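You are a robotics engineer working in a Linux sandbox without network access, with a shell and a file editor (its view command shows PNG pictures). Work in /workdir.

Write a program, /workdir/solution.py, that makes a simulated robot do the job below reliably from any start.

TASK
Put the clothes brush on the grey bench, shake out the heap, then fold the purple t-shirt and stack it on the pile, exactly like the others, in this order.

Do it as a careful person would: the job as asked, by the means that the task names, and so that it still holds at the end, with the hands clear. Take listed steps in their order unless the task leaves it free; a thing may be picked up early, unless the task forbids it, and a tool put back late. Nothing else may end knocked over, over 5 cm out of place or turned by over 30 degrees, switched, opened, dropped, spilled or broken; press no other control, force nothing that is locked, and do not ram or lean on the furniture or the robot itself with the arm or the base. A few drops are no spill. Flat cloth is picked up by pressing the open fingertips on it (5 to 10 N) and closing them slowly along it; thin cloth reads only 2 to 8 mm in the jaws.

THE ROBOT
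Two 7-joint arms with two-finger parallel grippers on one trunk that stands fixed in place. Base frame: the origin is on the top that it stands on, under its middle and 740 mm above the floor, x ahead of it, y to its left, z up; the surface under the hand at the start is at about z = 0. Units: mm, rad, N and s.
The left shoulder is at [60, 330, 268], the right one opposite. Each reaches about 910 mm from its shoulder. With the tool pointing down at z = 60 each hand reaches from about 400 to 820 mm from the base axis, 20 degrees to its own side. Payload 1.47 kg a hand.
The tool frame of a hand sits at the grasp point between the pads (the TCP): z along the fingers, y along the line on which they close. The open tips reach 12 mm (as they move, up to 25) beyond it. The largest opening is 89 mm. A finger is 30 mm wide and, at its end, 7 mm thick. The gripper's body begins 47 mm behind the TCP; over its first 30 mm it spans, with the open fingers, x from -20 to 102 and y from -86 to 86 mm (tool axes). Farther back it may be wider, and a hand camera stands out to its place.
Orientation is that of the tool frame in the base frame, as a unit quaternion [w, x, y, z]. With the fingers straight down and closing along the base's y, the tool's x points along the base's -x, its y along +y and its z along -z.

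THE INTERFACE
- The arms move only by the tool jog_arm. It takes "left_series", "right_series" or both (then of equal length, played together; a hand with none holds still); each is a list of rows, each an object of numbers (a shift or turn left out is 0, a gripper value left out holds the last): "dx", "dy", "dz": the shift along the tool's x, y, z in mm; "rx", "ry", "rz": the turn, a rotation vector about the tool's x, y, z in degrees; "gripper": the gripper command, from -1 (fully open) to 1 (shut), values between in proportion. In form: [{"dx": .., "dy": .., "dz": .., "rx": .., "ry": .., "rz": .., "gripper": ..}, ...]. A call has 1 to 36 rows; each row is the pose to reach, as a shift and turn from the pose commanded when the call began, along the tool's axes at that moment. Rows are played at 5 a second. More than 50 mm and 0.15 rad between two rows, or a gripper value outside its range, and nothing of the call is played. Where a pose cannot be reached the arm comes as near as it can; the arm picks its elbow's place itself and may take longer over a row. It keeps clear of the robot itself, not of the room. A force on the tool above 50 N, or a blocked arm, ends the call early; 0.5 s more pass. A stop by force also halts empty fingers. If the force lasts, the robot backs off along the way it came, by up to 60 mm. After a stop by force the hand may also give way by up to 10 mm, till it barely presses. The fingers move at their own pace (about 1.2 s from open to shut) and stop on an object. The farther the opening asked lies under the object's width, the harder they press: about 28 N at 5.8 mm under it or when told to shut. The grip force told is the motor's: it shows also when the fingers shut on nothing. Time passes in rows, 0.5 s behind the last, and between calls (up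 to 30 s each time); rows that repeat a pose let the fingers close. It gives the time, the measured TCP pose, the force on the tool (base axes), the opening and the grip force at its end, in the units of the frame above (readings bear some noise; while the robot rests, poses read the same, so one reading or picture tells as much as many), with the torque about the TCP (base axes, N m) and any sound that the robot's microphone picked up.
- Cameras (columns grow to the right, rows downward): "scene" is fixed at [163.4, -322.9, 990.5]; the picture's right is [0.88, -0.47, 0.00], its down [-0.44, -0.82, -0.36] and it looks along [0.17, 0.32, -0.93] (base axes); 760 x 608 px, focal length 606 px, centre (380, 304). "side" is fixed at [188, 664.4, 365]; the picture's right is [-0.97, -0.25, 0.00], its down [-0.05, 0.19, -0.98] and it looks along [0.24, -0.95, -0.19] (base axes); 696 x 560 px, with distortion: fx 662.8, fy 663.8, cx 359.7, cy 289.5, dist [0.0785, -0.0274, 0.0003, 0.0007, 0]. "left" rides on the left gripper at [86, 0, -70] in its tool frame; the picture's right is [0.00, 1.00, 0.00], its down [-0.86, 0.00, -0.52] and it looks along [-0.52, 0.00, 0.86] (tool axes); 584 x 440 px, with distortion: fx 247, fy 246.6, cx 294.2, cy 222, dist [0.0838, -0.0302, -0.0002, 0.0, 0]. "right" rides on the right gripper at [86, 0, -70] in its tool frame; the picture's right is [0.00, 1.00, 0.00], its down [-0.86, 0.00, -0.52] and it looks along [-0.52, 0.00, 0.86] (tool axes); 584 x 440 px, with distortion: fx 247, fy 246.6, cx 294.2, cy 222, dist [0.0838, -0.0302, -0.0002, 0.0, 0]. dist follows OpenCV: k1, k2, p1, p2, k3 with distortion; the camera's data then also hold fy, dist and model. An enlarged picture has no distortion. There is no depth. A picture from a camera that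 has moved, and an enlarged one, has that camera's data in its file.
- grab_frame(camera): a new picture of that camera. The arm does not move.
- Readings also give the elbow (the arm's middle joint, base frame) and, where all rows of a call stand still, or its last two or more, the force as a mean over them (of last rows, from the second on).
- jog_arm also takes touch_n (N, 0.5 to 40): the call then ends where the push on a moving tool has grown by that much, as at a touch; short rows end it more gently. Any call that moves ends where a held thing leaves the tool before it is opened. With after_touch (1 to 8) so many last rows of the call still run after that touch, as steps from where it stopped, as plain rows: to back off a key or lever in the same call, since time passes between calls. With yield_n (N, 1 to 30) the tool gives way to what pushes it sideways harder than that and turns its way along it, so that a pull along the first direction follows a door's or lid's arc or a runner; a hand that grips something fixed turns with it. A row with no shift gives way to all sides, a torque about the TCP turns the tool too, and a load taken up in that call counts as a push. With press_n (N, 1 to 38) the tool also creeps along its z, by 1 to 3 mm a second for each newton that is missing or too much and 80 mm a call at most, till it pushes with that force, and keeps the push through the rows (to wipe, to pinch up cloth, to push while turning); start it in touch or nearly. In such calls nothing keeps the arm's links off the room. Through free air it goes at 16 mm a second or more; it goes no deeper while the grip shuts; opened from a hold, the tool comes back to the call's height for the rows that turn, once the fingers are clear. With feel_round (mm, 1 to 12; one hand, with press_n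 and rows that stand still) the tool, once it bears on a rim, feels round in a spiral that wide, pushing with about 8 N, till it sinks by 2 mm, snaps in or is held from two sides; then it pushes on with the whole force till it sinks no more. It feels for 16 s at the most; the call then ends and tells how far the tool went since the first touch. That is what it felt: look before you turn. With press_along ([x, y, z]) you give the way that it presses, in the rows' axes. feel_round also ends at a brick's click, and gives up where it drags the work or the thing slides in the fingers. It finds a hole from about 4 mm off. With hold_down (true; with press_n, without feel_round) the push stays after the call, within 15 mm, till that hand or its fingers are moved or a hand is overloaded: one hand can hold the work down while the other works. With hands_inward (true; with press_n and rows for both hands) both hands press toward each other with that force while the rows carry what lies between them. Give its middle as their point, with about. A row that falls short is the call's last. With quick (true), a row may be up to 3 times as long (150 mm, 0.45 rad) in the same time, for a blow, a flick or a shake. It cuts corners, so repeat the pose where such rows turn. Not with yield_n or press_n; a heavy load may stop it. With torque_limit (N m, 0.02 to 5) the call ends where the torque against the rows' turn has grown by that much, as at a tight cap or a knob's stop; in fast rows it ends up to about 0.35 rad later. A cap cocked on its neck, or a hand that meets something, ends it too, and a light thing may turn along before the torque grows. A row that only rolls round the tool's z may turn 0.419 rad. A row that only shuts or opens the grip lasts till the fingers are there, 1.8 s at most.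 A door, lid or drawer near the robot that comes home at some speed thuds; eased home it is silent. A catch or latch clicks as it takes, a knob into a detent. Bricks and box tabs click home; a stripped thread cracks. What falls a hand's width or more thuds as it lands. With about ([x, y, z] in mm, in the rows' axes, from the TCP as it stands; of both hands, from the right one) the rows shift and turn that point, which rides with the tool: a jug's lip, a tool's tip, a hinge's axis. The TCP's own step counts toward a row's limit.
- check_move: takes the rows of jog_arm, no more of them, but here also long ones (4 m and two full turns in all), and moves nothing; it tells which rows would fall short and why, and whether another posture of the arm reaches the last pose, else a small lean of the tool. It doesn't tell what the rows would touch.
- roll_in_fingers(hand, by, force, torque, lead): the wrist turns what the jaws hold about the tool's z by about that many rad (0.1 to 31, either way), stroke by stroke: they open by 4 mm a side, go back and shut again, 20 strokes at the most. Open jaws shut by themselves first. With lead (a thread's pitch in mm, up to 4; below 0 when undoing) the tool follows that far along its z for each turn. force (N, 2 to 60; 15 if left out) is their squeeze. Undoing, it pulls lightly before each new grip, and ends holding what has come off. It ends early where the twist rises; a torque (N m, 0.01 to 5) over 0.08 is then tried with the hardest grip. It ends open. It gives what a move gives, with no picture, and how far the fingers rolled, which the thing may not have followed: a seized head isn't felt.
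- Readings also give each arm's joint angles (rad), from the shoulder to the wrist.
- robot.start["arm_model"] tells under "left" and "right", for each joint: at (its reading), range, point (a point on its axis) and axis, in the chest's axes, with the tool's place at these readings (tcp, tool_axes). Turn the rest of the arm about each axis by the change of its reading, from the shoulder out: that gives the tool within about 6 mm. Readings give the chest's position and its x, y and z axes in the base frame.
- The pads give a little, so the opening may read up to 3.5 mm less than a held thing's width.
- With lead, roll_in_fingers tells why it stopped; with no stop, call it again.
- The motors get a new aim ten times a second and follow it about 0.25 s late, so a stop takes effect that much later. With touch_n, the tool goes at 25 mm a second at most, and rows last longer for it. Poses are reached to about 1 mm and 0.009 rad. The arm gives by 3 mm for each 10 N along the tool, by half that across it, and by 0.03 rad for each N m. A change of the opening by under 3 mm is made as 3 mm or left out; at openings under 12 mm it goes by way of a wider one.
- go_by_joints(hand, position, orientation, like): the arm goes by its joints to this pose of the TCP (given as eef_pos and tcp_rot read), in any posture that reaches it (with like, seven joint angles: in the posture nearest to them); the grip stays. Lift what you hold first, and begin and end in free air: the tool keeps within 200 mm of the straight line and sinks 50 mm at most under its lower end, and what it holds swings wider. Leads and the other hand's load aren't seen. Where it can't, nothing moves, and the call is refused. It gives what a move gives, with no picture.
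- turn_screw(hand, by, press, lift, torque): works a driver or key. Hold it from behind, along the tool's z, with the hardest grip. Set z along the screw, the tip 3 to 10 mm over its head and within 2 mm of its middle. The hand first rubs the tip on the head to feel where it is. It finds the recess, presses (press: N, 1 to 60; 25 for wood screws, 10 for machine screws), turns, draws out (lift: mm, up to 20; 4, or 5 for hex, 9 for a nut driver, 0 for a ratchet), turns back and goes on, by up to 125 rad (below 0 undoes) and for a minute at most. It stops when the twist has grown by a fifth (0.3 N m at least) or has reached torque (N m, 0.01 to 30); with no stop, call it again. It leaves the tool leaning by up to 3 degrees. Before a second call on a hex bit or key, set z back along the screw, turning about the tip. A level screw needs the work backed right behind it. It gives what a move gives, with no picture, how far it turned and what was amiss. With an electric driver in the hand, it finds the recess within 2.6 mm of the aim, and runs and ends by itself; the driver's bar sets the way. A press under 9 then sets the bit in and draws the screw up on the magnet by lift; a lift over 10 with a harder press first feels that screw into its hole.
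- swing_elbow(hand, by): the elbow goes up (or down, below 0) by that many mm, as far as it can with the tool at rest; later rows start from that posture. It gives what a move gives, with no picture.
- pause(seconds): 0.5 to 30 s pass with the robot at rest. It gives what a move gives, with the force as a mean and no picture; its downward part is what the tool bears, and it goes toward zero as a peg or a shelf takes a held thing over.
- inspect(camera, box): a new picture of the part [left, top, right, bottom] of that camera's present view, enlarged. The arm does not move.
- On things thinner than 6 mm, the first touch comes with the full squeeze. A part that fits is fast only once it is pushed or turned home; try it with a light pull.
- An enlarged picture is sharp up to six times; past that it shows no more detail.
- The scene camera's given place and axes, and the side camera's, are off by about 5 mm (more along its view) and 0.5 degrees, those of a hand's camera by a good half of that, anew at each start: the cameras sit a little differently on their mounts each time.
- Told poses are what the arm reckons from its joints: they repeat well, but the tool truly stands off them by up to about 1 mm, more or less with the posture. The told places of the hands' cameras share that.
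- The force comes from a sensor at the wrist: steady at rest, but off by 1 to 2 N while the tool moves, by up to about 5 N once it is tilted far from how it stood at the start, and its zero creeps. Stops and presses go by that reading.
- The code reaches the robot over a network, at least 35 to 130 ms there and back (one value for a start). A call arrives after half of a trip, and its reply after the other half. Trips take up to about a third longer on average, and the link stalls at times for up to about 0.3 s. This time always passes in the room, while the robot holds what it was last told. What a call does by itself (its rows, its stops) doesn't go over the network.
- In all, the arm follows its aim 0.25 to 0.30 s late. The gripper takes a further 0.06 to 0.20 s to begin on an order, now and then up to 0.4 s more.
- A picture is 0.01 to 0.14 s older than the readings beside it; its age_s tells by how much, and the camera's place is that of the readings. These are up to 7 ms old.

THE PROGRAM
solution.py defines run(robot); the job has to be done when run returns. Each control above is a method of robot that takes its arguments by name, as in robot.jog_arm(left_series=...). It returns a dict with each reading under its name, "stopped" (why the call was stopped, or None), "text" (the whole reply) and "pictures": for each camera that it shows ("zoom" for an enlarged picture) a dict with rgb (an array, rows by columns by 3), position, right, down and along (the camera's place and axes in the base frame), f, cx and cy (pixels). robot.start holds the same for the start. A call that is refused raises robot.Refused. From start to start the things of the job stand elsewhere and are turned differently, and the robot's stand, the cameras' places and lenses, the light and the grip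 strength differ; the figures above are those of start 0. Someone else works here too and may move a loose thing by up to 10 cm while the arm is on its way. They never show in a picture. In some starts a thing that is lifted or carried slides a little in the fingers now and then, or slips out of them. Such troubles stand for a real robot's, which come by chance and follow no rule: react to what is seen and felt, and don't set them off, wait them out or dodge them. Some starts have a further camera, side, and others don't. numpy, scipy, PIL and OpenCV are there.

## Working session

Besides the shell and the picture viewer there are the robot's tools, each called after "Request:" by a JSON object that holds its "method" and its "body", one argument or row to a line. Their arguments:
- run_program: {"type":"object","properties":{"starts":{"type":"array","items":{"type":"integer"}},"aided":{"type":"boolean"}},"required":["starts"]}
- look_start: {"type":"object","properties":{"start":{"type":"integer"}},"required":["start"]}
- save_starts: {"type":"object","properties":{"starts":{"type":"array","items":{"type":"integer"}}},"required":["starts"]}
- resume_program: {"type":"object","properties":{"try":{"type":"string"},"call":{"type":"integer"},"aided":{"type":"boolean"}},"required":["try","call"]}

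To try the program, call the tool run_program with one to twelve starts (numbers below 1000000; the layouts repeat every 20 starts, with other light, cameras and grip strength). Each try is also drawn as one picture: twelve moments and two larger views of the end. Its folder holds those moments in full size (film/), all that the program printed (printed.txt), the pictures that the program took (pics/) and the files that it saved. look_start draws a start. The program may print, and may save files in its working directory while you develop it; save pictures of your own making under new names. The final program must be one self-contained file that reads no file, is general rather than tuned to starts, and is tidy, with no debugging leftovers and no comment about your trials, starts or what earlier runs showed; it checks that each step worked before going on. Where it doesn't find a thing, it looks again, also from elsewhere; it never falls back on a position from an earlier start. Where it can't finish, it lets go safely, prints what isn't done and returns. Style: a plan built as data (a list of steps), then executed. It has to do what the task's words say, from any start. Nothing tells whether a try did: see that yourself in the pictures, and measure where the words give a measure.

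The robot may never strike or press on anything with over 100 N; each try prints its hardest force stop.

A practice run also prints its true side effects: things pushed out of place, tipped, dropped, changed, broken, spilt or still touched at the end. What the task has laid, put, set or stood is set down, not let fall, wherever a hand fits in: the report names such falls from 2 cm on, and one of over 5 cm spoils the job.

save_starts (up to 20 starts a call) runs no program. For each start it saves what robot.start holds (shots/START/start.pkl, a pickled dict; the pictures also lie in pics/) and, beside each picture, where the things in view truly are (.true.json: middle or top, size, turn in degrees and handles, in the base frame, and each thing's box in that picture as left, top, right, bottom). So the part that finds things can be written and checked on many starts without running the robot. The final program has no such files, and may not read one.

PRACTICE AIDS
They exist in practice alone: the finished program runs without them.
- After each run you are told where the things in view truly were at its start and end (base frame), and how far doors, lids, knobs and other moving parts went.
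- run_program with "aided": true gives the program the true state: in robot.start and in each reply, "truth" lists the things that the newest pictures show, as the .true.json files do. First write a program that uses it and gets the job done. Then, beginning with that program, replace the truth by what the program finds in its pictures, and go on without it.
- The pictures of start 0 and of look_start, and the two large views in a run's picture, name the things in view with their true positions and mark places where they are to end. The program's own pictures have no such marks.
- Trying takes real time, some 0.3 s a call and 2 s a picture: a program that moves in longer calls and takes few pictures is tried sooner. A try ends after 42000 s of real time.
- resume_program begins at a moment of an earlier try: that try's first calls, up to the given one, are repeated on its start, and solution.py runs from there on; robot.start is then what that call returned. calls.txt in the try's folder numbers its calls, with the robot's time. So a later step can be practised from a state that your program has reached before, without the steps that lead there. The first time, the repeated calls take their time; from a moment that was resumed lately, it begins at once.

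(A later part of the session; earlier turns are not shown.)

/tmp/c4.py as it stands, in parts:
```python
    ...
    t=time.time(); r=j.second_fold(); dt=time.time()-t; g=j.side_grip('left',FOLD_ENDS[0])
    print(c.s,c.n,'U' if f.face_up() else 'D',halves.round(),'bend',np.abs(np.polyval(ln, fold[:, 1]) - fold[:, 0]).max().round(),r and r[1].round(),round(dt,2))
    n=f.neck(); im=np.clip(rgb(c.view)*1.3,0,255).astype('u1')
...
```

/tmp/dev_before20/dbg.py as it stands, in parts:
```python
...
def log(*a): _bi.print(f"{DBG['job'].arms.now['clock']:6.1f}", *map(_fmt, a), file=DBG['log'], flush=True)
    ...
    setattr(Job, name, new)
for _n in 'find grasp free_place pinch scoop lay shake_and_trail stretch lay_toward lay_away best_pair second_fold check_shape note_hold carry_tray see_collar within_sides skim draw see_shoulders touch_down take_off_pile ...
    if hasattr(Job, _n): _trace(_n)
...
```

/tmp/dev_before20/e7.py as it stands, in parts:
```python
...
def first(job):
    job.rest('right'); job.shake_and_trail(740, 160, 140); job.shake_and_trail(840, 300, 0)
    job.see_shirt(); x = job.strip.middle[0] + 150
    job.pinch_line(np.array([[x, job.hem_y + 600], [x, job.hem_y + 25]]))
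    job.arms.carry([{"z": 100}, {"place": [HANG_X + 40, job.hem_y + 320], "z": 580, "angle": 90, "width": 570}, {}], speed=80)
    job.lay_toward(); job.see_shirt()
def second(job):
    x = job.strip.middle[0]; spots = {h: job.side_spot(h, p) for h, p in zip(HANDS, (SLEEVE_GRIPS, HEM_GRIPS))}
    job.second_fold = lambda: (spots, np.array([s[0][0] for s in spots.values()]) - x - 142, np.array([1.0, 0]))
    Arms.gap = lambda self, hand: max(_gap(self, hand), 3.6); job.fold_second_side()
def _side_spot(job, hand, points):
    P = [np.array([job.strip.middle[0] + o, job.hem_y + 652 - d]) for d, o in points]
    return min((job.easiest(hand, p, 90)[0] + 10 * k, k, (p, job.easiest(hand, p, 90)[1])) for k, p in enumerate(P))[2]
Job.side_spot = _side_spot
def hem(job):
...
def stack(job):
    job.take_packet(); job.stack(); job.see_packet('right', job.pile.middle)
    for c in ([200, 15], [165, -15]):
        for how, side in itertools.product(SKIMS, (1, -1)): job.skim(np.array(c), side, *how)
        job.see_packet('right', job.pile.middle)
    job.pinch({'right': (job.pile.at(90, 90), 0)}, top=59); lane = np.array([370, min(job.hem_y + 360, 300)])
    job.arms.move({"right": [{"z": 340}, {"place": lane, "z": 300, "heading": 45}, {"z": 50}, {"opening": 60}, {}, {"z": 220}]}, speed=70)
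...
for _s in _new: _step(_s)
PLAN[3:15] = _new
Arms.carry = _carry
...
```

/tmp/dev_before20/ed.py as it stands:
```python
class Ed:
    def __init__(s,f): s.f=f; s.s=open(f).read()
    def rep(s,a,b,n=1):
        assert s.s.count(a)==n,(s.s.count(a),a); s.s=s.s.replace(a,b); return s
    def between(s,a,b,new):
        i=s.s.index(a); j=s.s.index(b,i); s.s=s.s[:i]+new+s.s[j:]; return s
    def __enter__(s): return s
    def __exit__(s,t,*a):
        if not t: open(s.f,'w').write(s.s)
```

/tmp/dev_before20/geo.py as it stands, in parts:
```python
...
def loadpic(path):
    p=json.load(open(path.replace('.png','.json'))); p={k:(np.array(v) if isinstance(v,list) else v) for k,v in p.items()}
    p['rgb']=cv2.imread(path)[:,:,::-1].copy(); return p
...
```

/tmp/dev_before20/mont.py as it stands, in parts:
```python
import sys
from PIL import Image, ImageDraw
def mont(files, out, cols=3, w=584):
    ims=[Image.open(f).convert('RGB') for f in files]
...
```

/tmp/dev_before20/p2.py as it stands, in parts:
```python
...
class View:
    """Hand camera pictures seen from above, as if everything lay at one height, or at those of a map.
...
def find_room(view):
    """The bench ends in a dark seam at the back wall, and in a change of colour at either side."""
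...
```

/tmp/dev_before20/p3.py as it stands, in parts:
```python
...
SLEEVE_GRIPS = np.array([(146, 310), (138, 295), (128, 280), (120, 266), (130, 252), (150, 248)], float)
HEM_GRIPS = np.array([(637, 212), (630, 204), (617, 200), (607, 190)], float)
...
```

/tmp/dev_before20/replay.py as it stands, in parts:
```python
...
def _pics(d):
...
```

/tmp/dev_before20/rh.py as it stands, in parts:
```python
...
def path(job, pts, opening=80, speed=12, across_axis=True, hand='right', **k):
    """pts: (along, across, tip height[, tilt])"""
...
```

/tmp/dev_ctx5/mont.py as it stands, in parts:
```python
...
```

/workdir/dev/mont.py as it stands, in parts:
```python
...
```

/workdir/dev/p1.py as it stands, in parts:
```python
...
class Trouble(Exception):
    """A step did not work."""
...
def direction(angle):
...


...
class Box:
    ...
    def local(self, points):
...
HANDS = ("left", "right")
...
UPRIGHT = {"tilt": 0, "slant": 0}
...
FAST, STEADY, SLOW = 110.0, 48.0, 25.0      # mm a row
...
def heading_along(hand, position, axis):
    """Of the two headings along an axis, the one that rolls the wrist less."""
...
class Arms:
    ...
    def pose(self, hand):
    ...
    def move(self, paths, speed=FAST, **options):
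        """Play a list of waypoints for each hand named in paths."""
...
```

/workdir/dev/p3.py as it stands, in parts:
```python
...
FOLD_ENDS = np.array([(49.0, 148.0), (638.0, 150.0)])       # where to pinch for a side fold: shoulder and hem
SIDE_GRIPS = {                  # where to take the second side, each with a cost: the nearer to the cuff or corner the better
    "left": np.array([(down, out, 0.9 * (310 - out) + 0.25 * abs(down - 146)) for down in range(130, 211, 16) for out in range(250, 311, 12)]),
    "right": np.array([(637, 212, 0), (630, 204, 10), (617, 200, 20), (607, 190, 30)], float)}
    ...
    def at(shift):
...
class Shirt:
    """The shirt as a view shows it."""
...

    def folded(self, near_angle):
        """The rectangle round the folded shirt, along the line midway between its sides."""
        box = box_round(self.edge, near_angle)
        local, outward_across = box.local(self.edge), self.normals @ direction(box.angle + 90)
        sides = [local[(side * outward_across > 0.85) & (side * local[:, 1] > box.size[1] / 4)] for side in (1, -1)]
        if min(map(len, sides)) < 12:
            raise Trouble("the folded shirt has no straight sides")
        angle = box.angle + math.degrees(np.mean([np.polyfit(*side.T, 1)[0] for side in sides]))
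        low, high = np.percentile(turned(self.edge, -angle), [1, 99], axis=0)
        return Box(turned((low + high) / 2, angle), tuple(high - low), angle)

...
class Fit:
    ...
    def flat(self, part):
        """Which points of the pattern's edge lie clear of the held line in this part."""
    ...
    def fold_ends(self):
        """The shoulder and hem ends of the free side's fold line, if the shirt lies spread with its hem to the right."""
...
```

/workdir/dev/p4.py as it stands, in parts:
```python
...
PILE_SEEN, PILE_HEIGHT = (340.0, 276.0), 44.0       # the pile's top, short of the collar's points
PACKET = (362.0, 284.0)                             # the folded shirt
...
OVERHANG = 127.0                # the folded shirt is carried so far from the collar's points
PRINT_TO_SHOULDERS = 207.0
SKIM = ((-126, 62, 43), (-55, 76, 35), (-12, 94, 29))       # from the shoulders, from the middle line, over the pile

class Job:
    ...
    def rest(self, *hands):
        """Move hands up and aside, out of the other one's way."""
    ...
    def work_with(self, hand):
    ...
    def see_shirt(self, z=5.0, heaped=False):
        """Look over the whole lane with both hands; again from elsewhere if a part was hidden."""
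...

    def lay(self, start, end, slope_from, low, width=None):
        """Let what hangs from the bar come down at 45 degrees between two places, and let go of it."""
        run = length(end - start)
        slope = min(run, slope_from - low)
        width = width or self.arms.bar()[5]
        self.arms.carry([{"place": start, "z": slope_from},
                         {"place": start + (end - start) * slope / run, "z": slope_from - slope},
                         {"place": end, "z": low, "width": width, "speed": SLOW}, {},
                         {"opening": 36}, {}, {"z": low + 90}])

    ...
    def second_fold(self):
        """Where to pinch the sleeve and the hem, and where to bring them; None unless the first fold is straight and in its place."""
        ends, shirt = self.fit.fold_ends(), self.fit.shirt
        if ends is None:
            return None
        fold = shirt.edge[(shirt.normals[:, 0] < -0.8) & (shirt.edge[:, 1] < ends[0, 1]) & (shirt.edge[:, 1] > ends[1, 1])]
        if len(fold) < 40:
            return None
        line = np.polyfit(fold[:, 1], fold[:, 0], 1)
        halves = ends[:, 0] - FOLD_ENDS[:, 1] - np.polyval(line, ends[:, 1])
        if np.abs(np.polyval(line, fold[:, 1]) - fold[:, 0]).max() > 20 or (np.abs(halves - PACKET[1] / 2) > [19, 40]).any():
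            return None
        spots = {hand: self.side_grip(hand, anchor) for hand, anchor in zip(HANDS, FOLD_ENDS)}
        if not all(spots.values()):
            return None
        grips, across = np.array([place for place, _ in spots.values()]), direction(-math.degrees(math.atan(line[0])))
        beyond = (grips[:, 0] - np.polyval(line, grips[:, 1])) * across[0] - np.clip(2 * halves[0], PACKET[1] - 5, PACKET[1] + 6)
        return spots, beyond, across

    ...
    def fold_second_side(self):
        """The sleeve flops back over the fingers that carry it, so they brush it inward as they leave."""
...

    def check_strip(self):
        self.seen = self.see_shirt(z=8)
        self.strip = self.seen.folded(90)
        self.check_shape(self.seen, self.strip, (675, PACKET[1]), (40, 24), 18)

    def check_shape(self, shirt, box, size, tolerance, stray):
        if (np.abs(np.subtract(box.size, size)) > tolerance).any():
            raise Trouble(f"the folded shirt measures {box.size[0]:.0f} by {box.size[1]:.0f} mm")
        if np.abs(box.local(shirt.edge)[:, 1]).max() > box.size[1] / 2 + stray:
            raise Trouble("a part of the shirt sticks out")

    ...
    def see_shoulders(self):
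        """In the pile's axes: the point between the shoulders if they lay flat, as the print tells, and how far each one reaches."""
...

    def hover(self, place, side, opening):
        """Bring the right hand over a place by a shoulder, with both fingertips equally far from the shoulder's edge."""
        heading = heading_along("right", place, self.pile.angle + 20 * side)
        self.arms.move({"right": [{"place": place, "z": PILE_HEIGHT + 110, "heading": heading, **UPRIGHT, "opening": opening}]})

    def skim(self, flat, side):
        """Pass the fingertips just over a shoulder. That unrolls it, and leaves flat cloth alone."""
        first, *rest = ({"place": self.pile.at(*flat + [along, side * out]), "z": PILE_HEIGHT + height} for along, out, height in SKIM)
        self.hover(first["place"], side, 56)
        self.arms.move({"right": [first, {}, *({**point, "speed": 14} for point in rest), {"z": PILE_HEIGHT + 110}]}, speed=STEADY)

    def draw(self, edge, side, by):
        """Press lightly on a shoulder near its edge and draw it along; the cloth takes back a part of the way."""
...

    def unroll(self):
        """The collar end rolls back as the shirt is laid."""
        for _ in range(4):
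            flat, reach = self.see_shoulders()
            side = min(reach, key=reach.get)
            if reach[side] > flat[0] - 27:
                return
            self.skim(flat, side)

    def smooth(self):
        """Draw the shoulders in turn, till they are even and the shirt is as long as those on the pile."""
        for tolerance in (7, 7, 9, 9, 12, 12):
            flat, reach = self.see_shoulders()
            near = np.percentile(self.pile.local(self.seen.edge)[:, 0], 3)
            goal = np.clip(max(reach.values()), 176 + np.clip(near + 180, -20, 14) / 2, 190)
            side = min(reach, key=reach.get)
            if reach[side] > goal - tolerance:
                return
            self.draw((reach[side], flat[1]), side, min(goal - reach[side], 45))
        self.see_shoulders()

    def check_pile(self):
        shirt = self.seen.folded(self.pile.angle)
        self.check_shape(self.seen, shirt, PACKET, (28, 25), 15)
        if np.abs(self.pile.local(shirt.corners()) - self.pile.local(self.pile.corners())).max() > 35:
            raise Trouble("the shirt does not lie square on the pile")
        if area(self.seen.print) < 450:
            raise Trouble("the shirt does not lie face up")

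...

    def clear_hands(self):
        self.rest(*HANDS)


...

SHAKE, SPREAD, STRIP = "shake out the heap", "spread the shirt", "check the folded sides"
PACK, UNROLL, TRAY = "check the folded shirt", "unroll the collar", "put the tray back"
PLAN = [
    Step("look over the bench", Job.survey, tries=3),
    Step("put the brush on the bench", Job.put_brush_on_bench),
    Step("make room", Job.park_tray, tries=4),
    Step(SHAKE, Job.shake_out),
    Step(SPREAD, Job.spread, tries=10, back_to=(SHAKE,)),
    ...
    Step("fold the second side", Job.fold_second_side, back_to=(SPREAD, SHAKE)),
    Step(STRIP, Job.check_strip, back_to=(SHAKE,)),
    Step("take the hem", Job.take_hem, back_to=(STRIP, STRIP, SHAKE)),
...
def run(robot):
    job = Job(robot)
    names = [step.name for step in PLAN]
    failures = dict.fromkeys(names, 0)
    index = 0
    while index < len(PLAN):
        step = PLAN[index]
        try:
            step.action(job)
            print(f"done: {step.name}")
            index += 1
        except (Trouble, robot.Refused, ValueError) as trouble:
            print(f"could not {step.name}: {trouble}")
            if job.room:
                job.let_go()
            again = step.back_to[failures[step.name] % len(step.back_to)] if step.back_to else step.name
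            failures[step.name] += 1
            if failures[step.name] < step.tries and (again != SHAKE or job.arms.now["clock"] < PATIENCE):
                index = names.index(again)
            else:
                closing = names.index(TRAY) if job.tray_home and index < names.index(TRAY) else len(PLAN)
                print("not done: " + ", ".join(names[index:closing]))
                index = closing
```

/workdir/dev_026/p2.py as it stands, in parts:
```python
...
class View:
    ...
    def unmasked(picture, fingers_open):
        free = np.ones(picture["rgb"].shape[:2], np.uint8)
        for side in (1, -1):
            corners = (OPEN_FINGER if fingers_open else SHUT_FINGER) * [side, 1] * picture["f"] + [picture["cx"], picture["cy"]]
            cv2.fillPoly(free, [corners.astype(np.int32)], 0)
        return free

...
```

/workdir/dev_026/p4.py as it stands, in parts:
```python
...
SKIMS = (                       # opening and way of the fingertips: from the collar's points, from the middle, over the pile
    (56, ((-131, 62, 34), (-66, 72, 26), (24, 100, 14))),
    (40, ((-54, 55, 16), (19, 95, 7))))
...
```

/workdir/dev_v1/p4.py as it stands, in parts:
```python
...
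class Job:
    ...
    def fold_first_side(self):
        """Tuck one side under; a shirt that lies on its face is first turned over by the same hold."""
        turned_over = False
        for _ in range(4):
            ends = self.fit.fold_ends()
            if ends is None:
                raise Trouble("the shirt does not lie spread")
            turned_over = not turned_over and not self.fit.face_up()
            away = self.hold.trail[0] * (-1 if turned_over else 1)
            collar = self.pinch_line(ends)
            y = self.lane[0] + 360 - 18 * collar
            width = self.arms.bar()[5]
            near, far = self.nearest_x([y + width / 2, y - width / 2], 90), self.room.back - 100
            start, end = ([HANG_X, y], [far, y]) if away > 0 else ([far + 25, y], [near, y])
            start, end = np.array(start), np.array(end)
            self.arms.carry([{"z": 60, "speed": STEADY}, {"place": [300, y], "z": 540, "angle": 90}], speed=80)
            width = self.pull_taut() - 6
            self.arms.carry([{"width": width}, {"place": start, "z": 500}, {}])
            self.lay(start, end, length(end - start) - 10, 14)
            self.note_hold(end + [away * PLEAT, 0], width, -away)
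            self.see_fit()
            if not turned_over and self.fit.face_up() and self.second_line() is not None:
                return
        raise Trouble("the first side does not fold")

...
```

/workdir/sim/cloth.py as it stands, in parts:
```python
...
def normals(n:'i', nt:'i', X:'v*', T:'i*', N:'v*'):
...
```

View /tmp/m.png

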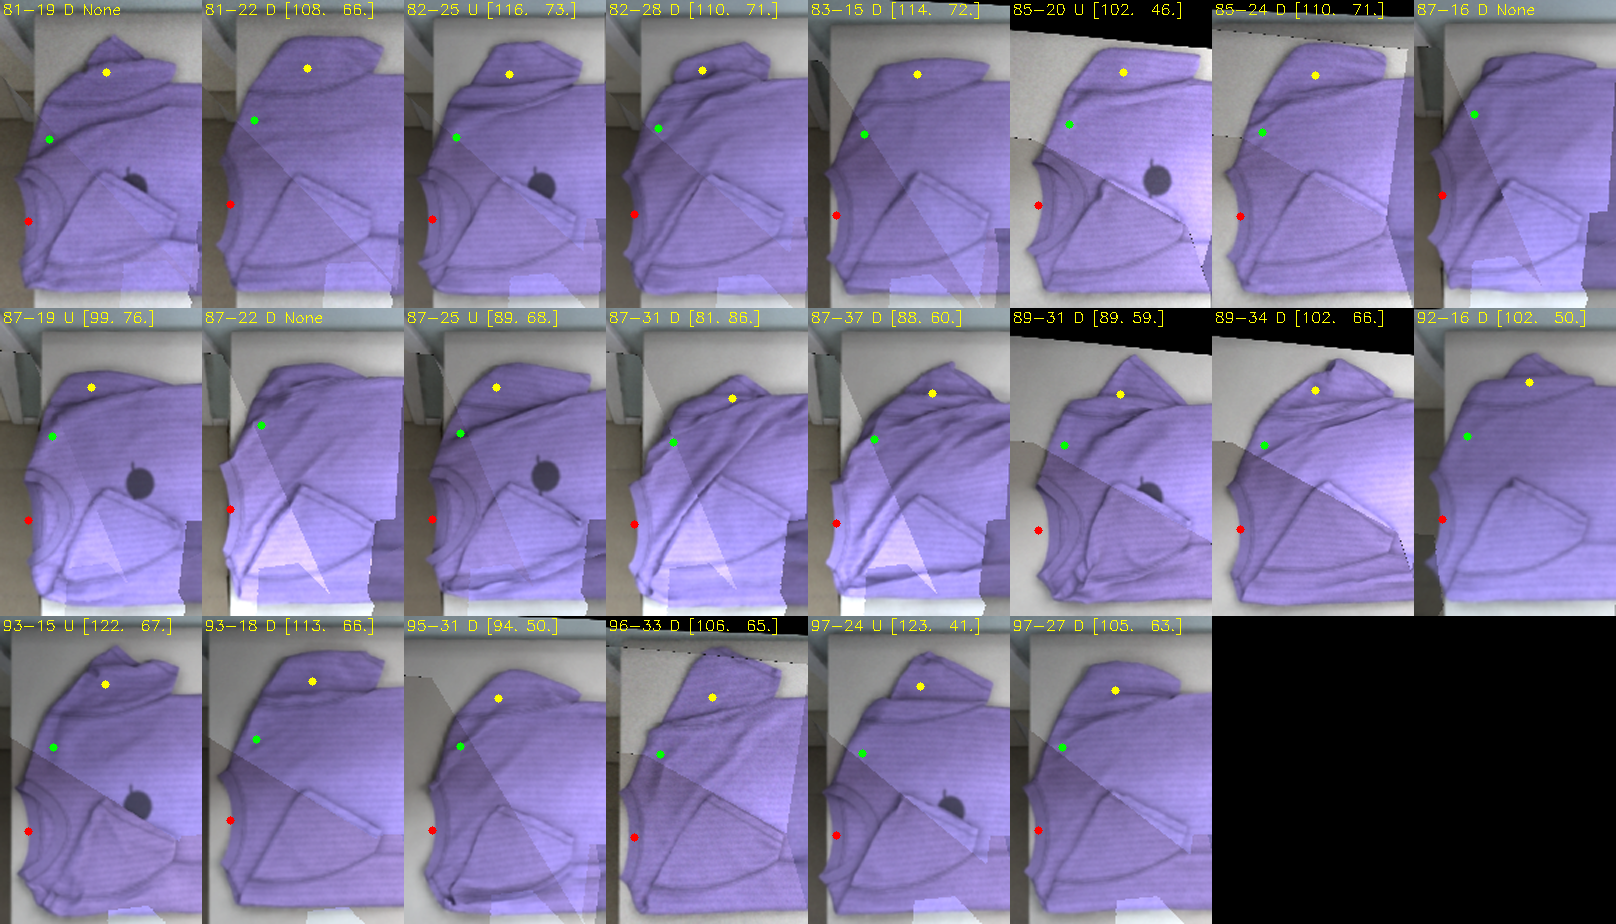

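```bash
cd /workdir/dev && PYTHONPATH=. python3 - <<'EOF'
from ed import Ed
with Ed('p3.py') as e:
    e.rep('''[(down, out, 0.9 * (310 - out) + 0.25 * abs(down - 146)) for down in range(130, 211, 16) for out in range(250, 311, 12)]''','''[(down, out, 1.3 * (322 - out) + abs(down - 146) / 5) for down in range(130, 211, 16) for out in range(250, 323, 12)]''')
with Ed('p4.py') as e:
    e.rep("(np.abs(halves - PACKET[1] / 2) > [19, 40]).any()","(np.abs(halves - PACKET[1] / 2 - 2) > [23, 40]).any()")
EOF
sed -i 's/round(dt,2))/g and (round(c.room.back-g[0][0]),j.room.strain("left",*g)))/' /tmp/c4.py; python3 /tmp/c4.py
```

```text
81 19 D [120. 131.] bend 5.0 None (95, np.float64(0.0))
81 22 D [157. 144.] bend 4.0 [108.  66.] (88, np.float64(5.4502498336262475))
82 25 U [136. 140.] bend 5.0 [128.  73.] (88, np.float64(5.336902381310331))
82 28 D [148. 149.] bend 3.0 [110.  71.] (92, np.float64(0.0))
83 15 D [138. 139.] bend 4.0 [114.  72.] (83, np.float64(15.746986845904669))
85 20 U [149. 132.] bend 9.0 [102.  46.] (81, np.float64(12.422467985794533))
85 24 D [138. 138.] bend 4.0 [110.  71.] (85, np.float64(7.7852554555400415))
87 16 D [167. 143.] bend 3.0 None None
87 19 U [155. 154.] bend 8.0 [99. 76.] (93, np.float64(5.946812872958329))
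87 22 D [171. 150.] bend 4.0 None None
87 25 U [148. 146.] bend 4.0 [89. 68.] (93, np.float64(0.0))
87 31 D [146. 164.] bend 6.0 [93. 86.] (101, np.float64(0.0))
87 34 no ends
87 37 D [136. 128.] bend 3.0 [88. 60.] (101, np.float64(0.0))
89 31 D [133. 126.] bend 5.0 [103.  59.] (92, np.float64(4.876697170797229))
89 34 D [137. 133.] bend 4.0 [102.  66.] (97, np.float64(0.0))
92 16 D [145. 128.] bend 6.0 [102.  50.] (81, np.float64(15.424597839614362))
93 15 U [154. 145.] bend 5.0 [122.  67.] (91, np.float64(0.0))
93 18 D [151. 144.] bend 4.0 [113.  66.] (84, np.float64(10.280608563360175))
95 31 D [153. 128.] bend 4.0 [94. 50.] (98, np.float64(0.0))
96 33 D [135. 132.] bend 6.0 [154.  65.] (46, np.float64(45.84283749204394))
97 24 U [136. 108.] bend 6.0 [123.  41.] (91, np.float64(0.0))
97 27 D [145. 140.] bend 7.0 [105.  63.] (97, np.float64(0.0))
```

View /tmp/m.png

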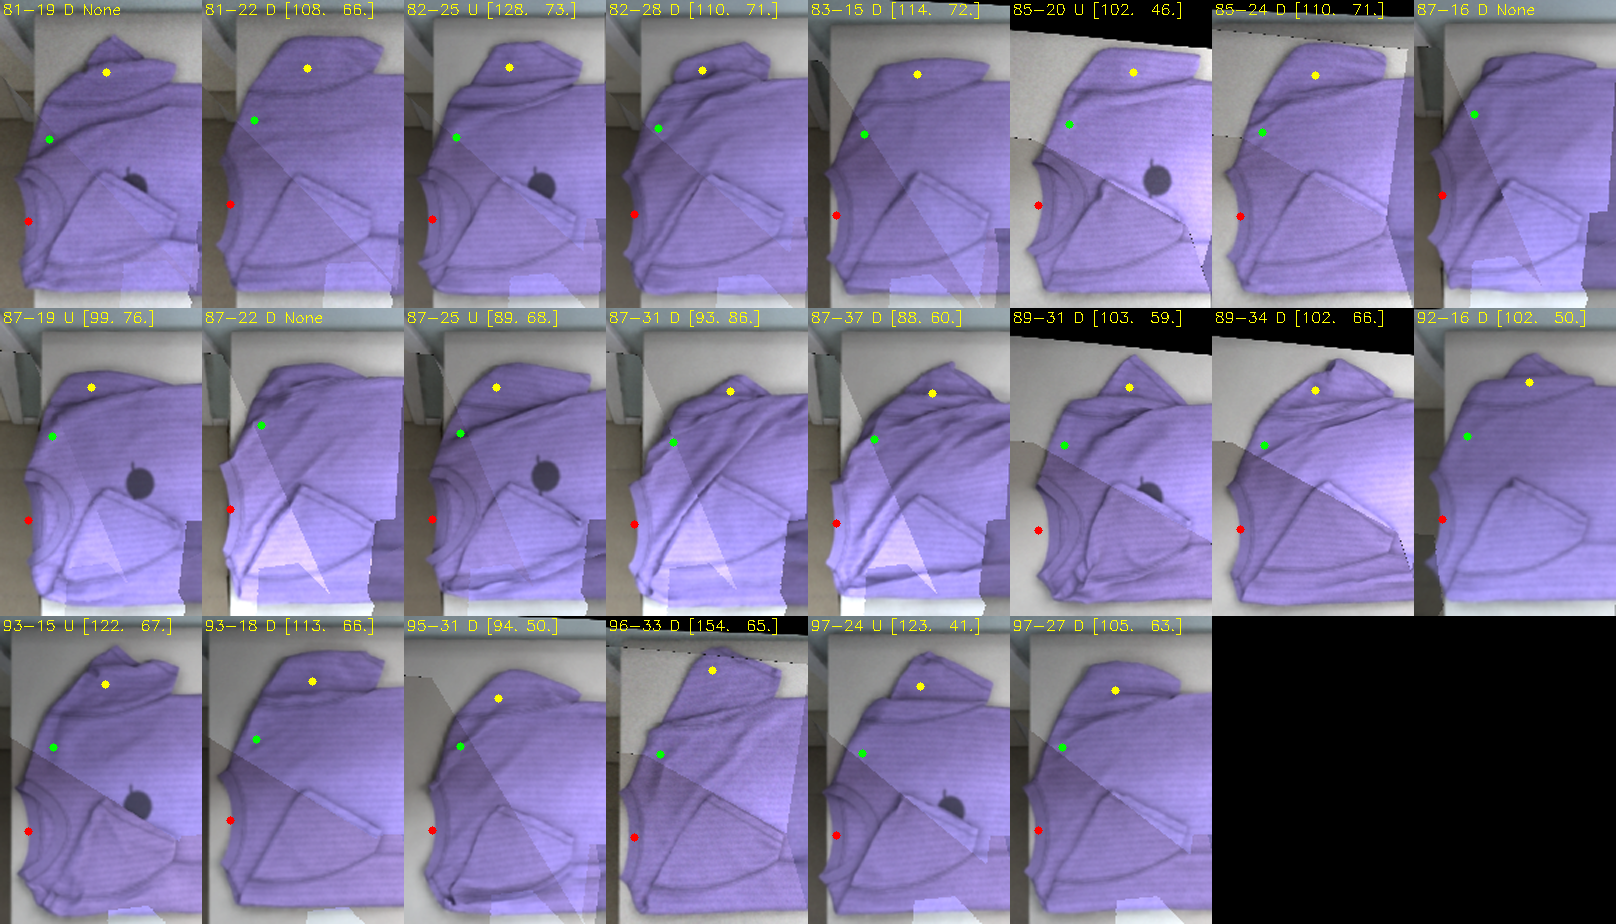

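```bash
cd /workdir/dev && PYTHONPATH=. python3 - <<'EOF'
from ed import Ed
with Ed('p3.py') as e:
    e.rep('1.3 * (322 - out) + abs','322 - out + abs').rep('range(250, 323, 12)','range(226, 323, 12)')
    e.rep('''    def folded(self, near_angle):''','''    def near_fold(self, low, high):
        """The edge toward the robot between two values of y, as a line x(y), and how far it bends."""
        x, y = self.edge[(self.normals[:, 0] < -0.8) & (self.edge[:, 1] > low) & (self.edge[:, 1] < high)].T
        if len(x) < 30:
            return np.zeros(2), math.inf
        line = np.polyfit(y, x, 1)
        return line, np.abs(np.polyval(line, y) - x).max()

    def widest(self):
        """Where the far edge stands out most, and how far from the near one."""
        x, y = self.edge.T
        widths = x - np.polyval(self.near_fold(y.min() + 40, y.max() - 70)[0], y)
        bulge = (widths > widths.max() - 10) & (np.abs(y - y[np.argmax(widths)]) < 110)
        return self.edge[bulge].mean(axis=0), widths[bulge].mean()

    def folded(self, near_angle):''')
with Ed('p4.py') as e:
    e.between('        ends, shirt = self.fit.fold_ends(), self.fit.shirt','        spots = {hand: self.side_grip','''        ends = self.fit.fold_ends()
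        if ends is None:
            return None
        line, bend = self.fit.shirt.near_fold(ends[1, 1], ends[0, 1])
        halves = ends[:, 0] - FOLD_ENDS[:, 1] - np.polyval(line, ends[:, 1])
        if bend > 20 or (np.abs(halves - PACKET[1] / 2 - 2) > [23, 40]).any():
            return None
''')
    e.between('    def check_strip','    def check_shape','''    def tidy_strip(self):
        """Where the cuff has flopped out over the second fold, it is stroked back."""
        for strokes_left in (3, 2, 1, 0):
            self.seen = self.see_shirt(z=8)
            place, width = self.seen.widest()
            if not strokes_left or not 16 < width - PACKET[1] < 90:
                break
            self.hover(self.work_with("left"), place - [38, 0], 0, 50)
            self.stroke("left", 11, [PACKET[1] - width - 28, 0])
        self.strip = self.seen.folded(90)
        self.check_shape(self.strip, (675, PACKET[1]), (40, 24), 18)

''')
    e.rep('def check_shape(self, shirt, box,','def check_shape(self, box,').rep('np.abs(box.local(shirt.edge)[:, 1]).max() > box.size[1] / 2 + stray','np.abs(box.local(self.seen.edge)[:, 1]).max() > box.size[1] / 2 + stray')
    e.rep('self.check_shape(self.seen, ','self.check_shape(',2)
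    e.between('    def hover(self','    def unroll','''    def skim(self, flat, side):
        """Pass the fingertips just over a shoulder. That unrolls it, and leaves flat cloth alone."""
        first, *rest = ({"place": self.pile.at(*flat + [along, side * out]), "z": PILE_HEIGHT + height} for along, out, height in SKIM)
        self.hover("right", first["place"], self.pile.angle + SHOULDER_SLOPE * side, 56)
        self.arms.move({"right": [first, {}, *({**point, "speed": 14} for point in rest), {"z": HOVER}]}, speed=STEADY)

''')
    e.rep('''            self.draw((reach[side], flat[1]), side, min(goal - reach[side], 45))
''','''            self.hover("right", self.pile.at(reach[side] - 30, flat[1] + 92 * side), self.pile.angle + SHOULDER_SLOPE * side, 40)
            self.stroke("right", PILE_HEIGHT + 15, min(goal - reach[side] + 10, 55) * direction(self.pile.angle + 14 * side))
''')
    e.rep('''    def lay(self, start''','''    def hover(self, hand, place, axis, opening):
        self.arms.move({hand: [{"place": place, "z": HOVER, "heading": heading_along(hand, place, axis), **UPRIGHT, "opening": opening}]})

    def stroke(self, hand, z, way):
        """Press lightly on the cloth under the hand, from z down, and draw its top layer along."""
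        end = self.arms.pose(hand)[:2] + way
        self.arms.move({hand: [{"z": z}]}, speed=STEADY)
        self.arms.move({hand: [*[{}] * 4, {"place": end}, {}]}, speed=8, press_n=3)
        self.arms.move({hand: [{"z": HOVER}]}, speed=STEADY)

    def lay(self, start''')
    e.rep('PRINT_TO_SHOULDERS = 207.0\n','HOVER = 154.0                   # fingertips at this height pass over the shirt on the pile\nPRINT_TO_SHOULDERS, SHOULDER_SLOPE = 207.0, 20.0\n')
    e.rep('"check the folded sides"','"tidy the folded sides"').rep('Job.check_strip','Job.tidy_strip')
    e.rep('''    def clear_hands(self):
        self.rest(*HANDS)
''','''    def clear_hands(self):
        self.rest(*HANDS)
''')
    e.rep('''                closing = names.index(TRAY) if job.tray_home and index < names.index(TRAY) else len(PLAN)
''','''                closing = max(names.index(TRAY), index + 1) if job.tray_home else len(PLAN)
''')
with Ed('dbg.py') as e: e.rep('skim draw see','skim hover stroke see')
EOF
cat > /tmp/c5.py <<'EOF'
import sys; sys.path.insert(0,'/workdir/dev')
from replay import *
from replay import _pics
for d in sorted(glob.glob('/workdir/runs/026_start*')):
    P=_pics(d); room=find_room(View([geo.loadpic(f) for _,f in P[:2]],0.,None)); links=pickle.load(open(d+'/links.pkl','rb')) if os.path.exists(d+'/links.pkl') else None; t0=None
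    for l in open(d+'/log.txt'):
        if '===== check the folded sides' in l: t0=float(l.split()[0])
        if '> check_shape' in l and t0:
            t=float(l.split()[0]); s=Shirt(View([{**geo.loadpic(f),'links':links[i] if links else ()} for i,(a,f) in enumerate(P) if t0<a<t+.6],8.,room)); t0=None
            p,w=s.widest(); print(d[-2:],p.round(),round(s.edge[:,1].max()-p[1]),round(w),np.round(s.folded(90).size))
EOF
python3 /tmp/c5.py; python3 /tmp/c4.py | grep -E '^(87|96)'
```

```text
81 [542. 146.] 339 281 [682. 288.]
82 [551. -77.] 607 291 [681. 296.]
83 [500. -25.] 566 274 [673. 276.]
85 [497. 196.] 624 268 [679. 271.]
87 [487. 306.] 212 305 [671. 310.]
89 [539. 595.] 189 321 [676. 326.]
92 [506.  46.] 377 270 [687. 275.]
93 [541. -47.] 620 281 [677. 282.]
95 [516. 337.] 215 303 [676. 309.]
96 [485. 751.] 89 277 [685. 281.]
97 [550.  69.] 483 293 [684. 297.]
87 16 D [167. 143.] bend 3.0 [99. 65.] (81, np.float64(16.23510847112395))
87 19 U [155. 154.] bend 8.0 [99. 76.] (93, np.float64(5.946812872958329))
87 22 D [171. 150.] bend 4.0 None (87, np.float64(5.386107162797813))
87 25 U [148. 146.] bend 4.0 [89. 68.] (93, np.float64(0.0))
87 31 D [146. 164.] bend 6.0 [81. 86.] (112, np.float64(0.0))
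87 34 no ends
87 37 D [136. 128.] bend 3.0 [88. 60.] (101, np.float64(0.0))
96 33 D [135. 132.] bend 6.0 [106.  65.] (94, np.float64(0.0))
```

```bash
cd /workdir/dev && PYTHONPATH=. python3 - <<'EOF'
from ed import Ed
with Ed('p3.py') as e:
    e.between('    def widest','    def folded(','''    def bulge(self, width):
        """Where the far edge stands out most, and how far beyond the rest of it or a given width."""
        x, y = self.edge.T
        widths = x - np.polyval(self.near_fold(y.min() + 40, y.max() - 70)[0], y)
        widest = (widths > widths.max() - 10) & (np.abs(y - y[np.argmax(widths)]) < 110)
        return self.edge[widest].mean(axis=0), widths[widest].mean() - min(np.median(widths[self.normals[:, 0] > 0.8]), width)

''')
with Ed('p4.py') as e:
    e.rep('''            place, width = self.seen.widest()
            if not strokes_left or not 16 < width - PACKET[1] < 90:''','''            place, excess = self.seen.bulge(PACKET[1] + 2)
            if not strokes_left or not 12 < excess < 90:''')
    e.rep('[PACKET[1] - width - 28, 0]','[-excess - 28, 0]')
    e.rep('for tolerance in (7, 7, 9, 9, 12, 12):','for tolerance in (7, 7, 9, 9, 12, 15, 20):')
    e.rep('''        self.see_shoulders()

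    def check_pile''','''        raise Trouble("the shoulders do not come to lie even")

    def check_pile''')
    e.rep('.max() > 35:','.max() > 29:')
with Ed('e7.py') as e:
    e.rep("spots = {h: job.side_spot(h, p) for h, p in zip(HANDS, (SLEEVE_GRIPS, HEM_GRIPS))}","spots = {h: job.side_spot(h, SIDE_GRIPS[h]) for h in HANDS}")
    e.rep("for d, o in points]","for d, o, _ in points]").rep("[0] + 10 * k, k,","[0] + points[k, 2], k,")
    e.rep("job.fold_second_side()\n","""job.fold_second_side()
    for y in (480, 40):
        job.see_shirt(); job.hover(job.work_with('left'), np.array([x + 125, job.hem_y + y]), 0, 50); job.stroke('left', 11, [-55, 0])
    job.see_shirt()
""")
    e.rep("        for how, side in itertools.product(SKIMS, (1, -1)): job.skim(np.array(c), side, *how)\n","""        for side in (1, -1):
            job.skim(np.array(c), side); job.hover('right', job.pile.at(c[0] - 45, c[1] + 92 * side), job.pile.angle + 20 * side, 40); job.stroke('right', 59, 40 * direction(job.pile.angle + 14 * side))
""")
    e.rep("PLAN[3:15]","PLAN[3:16]")
EOF
sed -i 's/s.widest()/s.bulge(286)/' /tmp/c5.py; python3 /tmp/c5.py; cd /workdir; sed -i 's/lim=200/lim=260/' sim/dry.sh; time sim/dry.sh $(seq 0 19)
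```

```text
81 [542. 146.] 339 1 [682. 288.]
82 [551. -77.] 607 5 [681. 296.]
83 [500. -25.] 566 7 [673. 276.]
85 [497. 196.] 624 2 [679. 271.]
87 [487. 306.] 212 19 [671. 310.]
89 [539. 595.] 189 35 [676. 326.]
92 [506.  46.] 377 3 [687. 275.]
93 [541. -47.] 620 6 [677. 282.]
95 [516. 337.] 215 17 [676. 309.]
96 [485. 751.] 89 0 [685. 281.]
97 [550.  69.] 483 7 [684. 297.]
0 t449 u37 {'stray R@stack': (-2, 309)}
1 t445 u38 {}
2 t447 u34 {}
3 t463 u42 {}
4 t451 u44 {'ARM-bulge R@second': (-9, 203), 'ARM-bulge R@hem': (-2, 294)}
5 t452 u43 {'ARM-bulge R@second': (-8, 206), 'ARM-bulge R@stack': (-2, 328)}
6 t454 u37 {}
7 t466 u43 {}
8 t414 u27 {}
9 t473 u50 {'ARM-bulge R@second': (-9, 204)}
10 t463 u44 {}
11 t460 u47 {'ARM-bulge R@second': (-7, 205), 'ARM-bulge R@stack': (-1, 335), 'ARM-bulge R@put the t': (-12, 428)}
12 t470 u44 {}
13 t455 u37 {}
14 t462 u41 {}
15 t489 u36 {}
16 t447 u42 {'ARM-bulge R@second': (-10, 198), 'ARM-bulge R@hem': (-9, 285), 'ARM-bulge R@put the t': (-11, 414)}
17 t451 u39 {}
18 t457 u39 {}
19 t459 u41 {'ARM-low L@stack': (-81, 324)}
real	5m0.552s
user	9m35.408s
sys	0m9.372s
```

```bash
cd /workdir; grep -n "ARM-low" -B6 -A3 sim/*.py | cut -c1-240 | head -40; awk '$1>305 && $1<345' /tmp/mk/19/log.txt | cut -c1-330
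```

```text
sim/mock.py-62-        L={}
sim/mock.py-63-        for h in HANDS:
sim/mock.py-64-            s.q[h],err=s.arm[h].ik(s.p[h],s.R[h].as_matrix(),s.q[h]); s.warn('ik '+h,6-err*300); _,_,P,A=s.arm[h].fk(s.q[h])
sim/mock.py-65-            knee=P[4]+A[4]*((P[3]-P[4])@A[4]); ch=[P[1],P[3],knee,P[4],P[6],s.p[h]-s.R[h].apply([0,0,130])]; L[h]=l=np.vstack([np.linspace(a,b,8) for a,b in zip(ch,ch[1:])])
sim/mock.py-66-            s.warn('ARM-rightwall '+h,l[:,1].min()-85-s.room.right); s.warn('ARM-bulge '+h,P[3][1]-55*abs(A[3][1])-50-s.room.right-40); s.warn('ARM-pole '+h,length(l[:,:2]).min()-55-40); s.warn('ARM-shelf '+h,np.maximum(s.roo
sim/mock.py-67-            s.warn('ARM-tray '+h,np.hypot(np.maximum(s.tray.box.distance(l[8:,:2]),0),np.maximum(l[8:,2]-s.tray.z-50,0)).min()-60 if s.rigid[h] is not s.tray else 0)
sim/mock.py:68:            s.warn('ARM-low '+h,l[:26,2].min()-230); s.warn('ARM-near '+h,length(P[4]-SHOULDER[h])-180)
sim/mock.py-69-            s.warn('ARM-limit '+h,np.degrees(np.minimum(s.q[h]-s.arm[h].range[:,0],s.arm[h].range[:,1]-s.q[h]).min())-6)
sim/mock.py-70-            s.warn('ARM-off '+h,200-abs((P[3]-SHOULDER[h])@unit(np.cross([0,0,1],P[4]-SHOULDER[h]))))
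sim/mock.py-71-            o=[x for x in HANDS if x!=h][0]; s.warn('ARM-foot '+h,np.hypot(length(l[:,:2]-SHOULDER[o][:2]),np.maximum(l[:,2]-300,0)).min()-125)
 307.0   jog 17 {}  | l [458, 13, 313, 34, 15] gap 3.6 g0.0 F[0.0, 0.0, 0.0] e[235, 208, 475] q[0.5, 0.6, 0.5, -0.3, 1.4] | r [251, -124, 313, 33, -4] gap 3.6 g0.0 F[0.0, 0.0, 0.0] e[-27, -472, 515] q[0.9, -0.8, -0.3, 0.2, 0.1]
 310.8   jog 11 {}  | l [315, -62, 379, 78, 7] gap 3.6 g0.0 F[0.0, 0.0, 0.0] e[207, 227, 505] q[0.5, 0.5, 0.4, 0.3, 2.3] | r [263, -304, 379, 78, 0] gap 3.6 g0.0 F[0.0, 0.0, 0.0] e[37, -425, 549] q[1.0, -0.4, -0.8, 0.0, -1.0]
 313.8 UNWIND right (-0.0, -0.3, 0.0, 1.9, 0.1, 2.2, -1.4)
 317.9   jog 17 {}  | l [181, -396, 379, 78, 56] gap 3.6 g0.0 F[0.0, 0.0, 0.0] e[180, 158, 479] q[0.8, 0.6, 0.6, 0.5, 2.1] | r [130, -639, 379, 78, 0] gap 3.6 g0.0 F[0.0, 0.0, 0.0] e[43, -351, 565] q[-0.4, -0.2, -0.5, -0.5, -2.3]
 324.7   jog 31 {}  | l [493, -462, 172, 78, 62] gap 56.0 g0.0 F[0.0, 0.0, 0.0] e[209, 78, 324] q[1.0, 1.2, 0.0, -0.3, 2.6] | r [442, -705, 172, 78, 0] gap 56.0 g0.0 F[0.0, 0.0, 0.0] e[168, -394, 538] q[-0.3, 0.3, -0.5, 0.2, -2.2]
 328.0   jog 13 {quick: True}  | l [336, 509, 296, 54, 0] gap 89.0 g0.0 F[0.0, 0.0, 0.0] e[-66, 368, 535] q[0.1, -0.6, -0.5, -0.3, 0.7]
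 330.0 UNWIND left (-0.6, -0.5, 0.0, 2.3, -0.0, 1.4, 0.4)
 331.0   jog 2 {quick: True}  | l [270, 590, 310, 51, 0] gap 89.0 g0.0 F[0.0, 0.0, 0.0] e[-23, 280, 550] q[-0.6, -0.5, -0.2, -0.1, 0.1]
 333.2   jog 8 {quick: True}  | r [327, -540, 370, -38, 22] gap 89.0 g0.0 F[0.0, 0.0, 0.0] e[-96, -252, 510] q[-0.5, -0.8, -0.1, -0.1, 0.1]
 333.2 > skim ([200, 15], 1) 
 333.2 > hover (right, [439.3, -498.9], 8.0, 56) 
 334.8   jog 3 {quick: True}  | r [439, -499, 154, 8, 0] gap 56.0 g0.0 F[0.0, 0.0, 0.0] e[70, -344, 565] q[-0.2, -0.1, -0.2, -0.0, -0.5]
 338.4   jog 15 {}  | r [557, -491, 154, 8, 0] gap 56.0 g0.0 F[0.0, 0.0, 0.0] e[174, -356, 542] q[-0.1, 0.2, -0.2, 0.0, -0.5]
 338.4 > hover (right, [524.8, -486.4], 8.0, 40) 
 339.3   jog 1 {quick: True}  | r [525, -486, 154, 8, 0] gap 40.0 g0.0 F[0.0, 0.0, 0.0] e[146, -352, 552] q[-0.1, 0.1, -0.2, 0.0, -0.5]
 339.3 > stroke (right, 59, [40.0, 1.4]) 
 340.3   jog 2 {}  | r [525, -486, 59, 8, 0] gap 40.0 g0.0 F[0.0, 0.0, 0.0] e[188, -359, 536] q[-0.2, 0.3, -0.2, 0.1, -0.5]
 344.2   jog 10 {press_n: 3}  | r [565, -485, 44, 8, 0] gap 40.0 g0.0 F[0.0, 0.0, 0.0] e[223, -362, 515] q[-0.2, 0.4, -0.2, 0.1, -0.5]
```

```bash
cd /workdir; python3 - <<'EOF'
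import json,glob
for f in sorted(glob.glob('shots/1/pics/*.true.json')):
    d=json.load(open(f)); d=d if isinstance(d,list) else d.get('things',d)
    print(f)
    for t in d: print('   ',{k:v for k,v in t.items() if k in('name','centre','top','size','yaw','middle')})
EOF
cat dev/e12.py | head -30
```

```text
shots/1/pics/000_left.true.json
    {'name': 'clothes brush', 'centre': [396.0, -383.0, 59.0], 'size': [126.0, 42.0, 30.0], 'yaw': -11.0}
    {'name': 'grey bench', 'top': [345.0, -253.0, 0.0], 'size': [1380.0, 780.0], 'yaw': -90.0}
    {'name': 'purple t-shirt', 'centre': [353.0, -65.0, 44.0]}
    {'name': 'laundry tray', 'centre': [401.0, 203.0, 25.0], 'size': [310.0, 230.0, 50.0], 'yaw': 177.0}
    {'name': 'folded pink t-shirt', 'centre': [409.0, -484.0, 34.0], 'size': [286.0, 372.0, 20.0], 'yaw': -94.0}
    {'name': 'folded grey t-shirt', 'centre': [426.0, -486.0, 14.0], 'size': [286.0, 372.0, 20.0], 'yaw': -97.0}
    {'name': 'shirt board', 'centre': [416.0, -480.0, 3.0], 'size': [320.0, 390.0, 5.0], 'yaw': -95.0}
shots/1/pics/000_right.true.json
    {'name': 'clothes brush', 'centre': [396.0, -383.0, 59.0], 'size': [126.0, 42.0, 30.0], 'yaw': -11.0}
    {'name': 'grey bench', 'top': [345.0, -253.0, 0.0], 'size': [1380.0, 780.0], 'yaw': -90.0}
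    {'name': 'purple t-shirt', 'centre': [353.0, -65.0, 44.0]}
    {'name': 'laundry tray', 'centre': [401.0, 203.0, 25.0], 'size': [310.0, 230.0, 50.0], 'yaw': 177.0}
    {'name': 'folded pink t-shirt', 'centre': [409.0, -484.0, 34.0], 'size': [286.0, 372.0, 20.0], 'yaw': -94.0}
    {'name': 'folded grey t-shirt', 'centre': [426.0, -486.0, 14.0], 'size': [286.0, 372.0, 20.0], 'yaw': -97.0}
    {'name': 'shirt board', 'centre': [416.0, -480.0, 3.0], 'size': [320.0, 390.0, 5.0], 'yaw': -95.0}
shots/1/pics/000_scene.true.json
    {'name': 'clothes brush', 'centre': [396.0, -383.0, 59.0], 'size': [126.0, 42.0, 30.0], 'yaw': -11.0}
    {'name': 'grey bench', 'top': [345.0, -253.0, 0.0], 'size': [1380.0, 780.0], 'yaw': -90.0}
    {'name': 'purple t-shirt', 'centre': [353.0, -65.0, 44.0]}
    {'name': 'laundry tray', 'centre': [401.0, 203.0, 25.0], 'size': [310.0, 230.0, 50.0], 'yaw': 177.0}
    {'name': 'folded pink t-shirt', 'centre': [409.0, -484.0, 34.0], 'size': [286.0, 372.0, 20.0], 'yaw': -94.0}
    {'name': 'folded grey t-shirt', 'centre': [426.0, -486.0, 14.0], 'size': [286.0, 372.0, 20.0], 'yaw': -97.0}
    {'name': 'shirt board', 'centre': [416.0, -480.0, 3.0], 'size': [320.0, 390.0, 5.0], 'yaw': -95.0}
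shots/1/pics/000_side.true.json
    {'name': 'clothes brush', 'centre': [396.0, -383.0, 59.0], 'size': [126.0, 42.0, 30.0], 'yaw': -11.0}
    {'name': 'grey bench', 'top': [345.0, -253.0, 0.0], 'size': [1380.0, 780.0], 'yaw': -90.0}
    {'name': 'purple t-shirt', 'centre': [353.0, -65.0, 44.0]}
    {'name': 'laundry tray', 'centre': [401.0, 203.0, 25.0], 'size': [310.0, 230.0, 50.0], 'yaw': 177.0}
    {'name': 'folded pink t-shirt', 'centre': [409.0, -484.0, 34.0], 'size': [286.0, 372.0, 20.0], 'yaw': -94.0}
    {'name': 'folded grey t-shirt', 'centre': [426.0, -486.0, 14.0], 'size': [286.0, 372.0, 20.0], 'yaw': -97.0}
    {'name': 'shirt board', 'centre': [416.0, -480.0, 3.0], 'size': [320.0, 390.0, 5.0], 'yaw': -95.0}

def run(robot):
    import os, re
    no = int(re.findall(r'\d+', os.getcwd())[-1]); job = Job(robot)
    if no == 1:
        for _ in range(16): robot.pause(seconds=30)
        return
    job.survey()
    if no == 61:
        job.rest('right'); job.shake_and_trail(740, 160); job.shake_and_trail(840, 300); return
    ims = []
    for hand, place, heading, tilt in (('left', [260, 200], 0, 85), ('left', [260, -50], 0, 85), ('right', [260, -450], 0, 85), ('right', [260, -650], -20, 85), ('right', [100, -650], -90, 85), ('right', [-100, -650], -140, 85)):
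        try:
            job.arms.move({hand: [{'place': place, 'z': 600}, {'z': 900, 'heading': heading, 'tilt': tilt}]}, speed=STEADY)
        except Exception as e: print(e)
        r = robot.grab_frame(camera=hand); ims.append(np.clip(r['pictures'][hand]['rgb'][..., ::-1] * 1.8, 0, 255).astype('u1'))
        print([(t['name'], t.get('centre'), t.get('size')) for t in r.get('truth', []) if 'basket' in t['name']])
    cv2.imwrite('around.png', np.vstack([np.hstack(ims[:3]), np.hstack(ims[3:])]))
```

```bash
cd /workdir; ls runs/026_start81 | grep -v '^[ds][0-9]' ; ls runs/026_start81/film; grep -rl -i "basket" runs/*/*.txt shots/*/pics/*.true.json start0/pics/*.json 2>/dev/null | head -20; ls runs/023_start21 runs/024_start21
```

```text
calls.txt
film
film.png
log.txt
pics
printed.txt
seq.png
solution.py
00_0s.png
01_51s.png
02_98s.png
03_150s.png
04_230s.png
05_320s.png
06_433s.png
07_480s.png
08_533s.png
09_596s.png
10_668s.png
11_765s.png
runs/023_start21:
around.png
calls.txt
film
film.png
pics
printed.txt
solution.py

runs/024_start21:
around.png
calls.txt
film
film.png
pics
printed.txt
solution.py
```

```bash
cd /workdir; python3 dev/mont.py 2 800 runs/026_start81/film/00_0s.png runs/026_start81/film/11_765s.png runs/024_start21/around.png runs/026_start81/s01.jpg
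```

```text
(no output)
```

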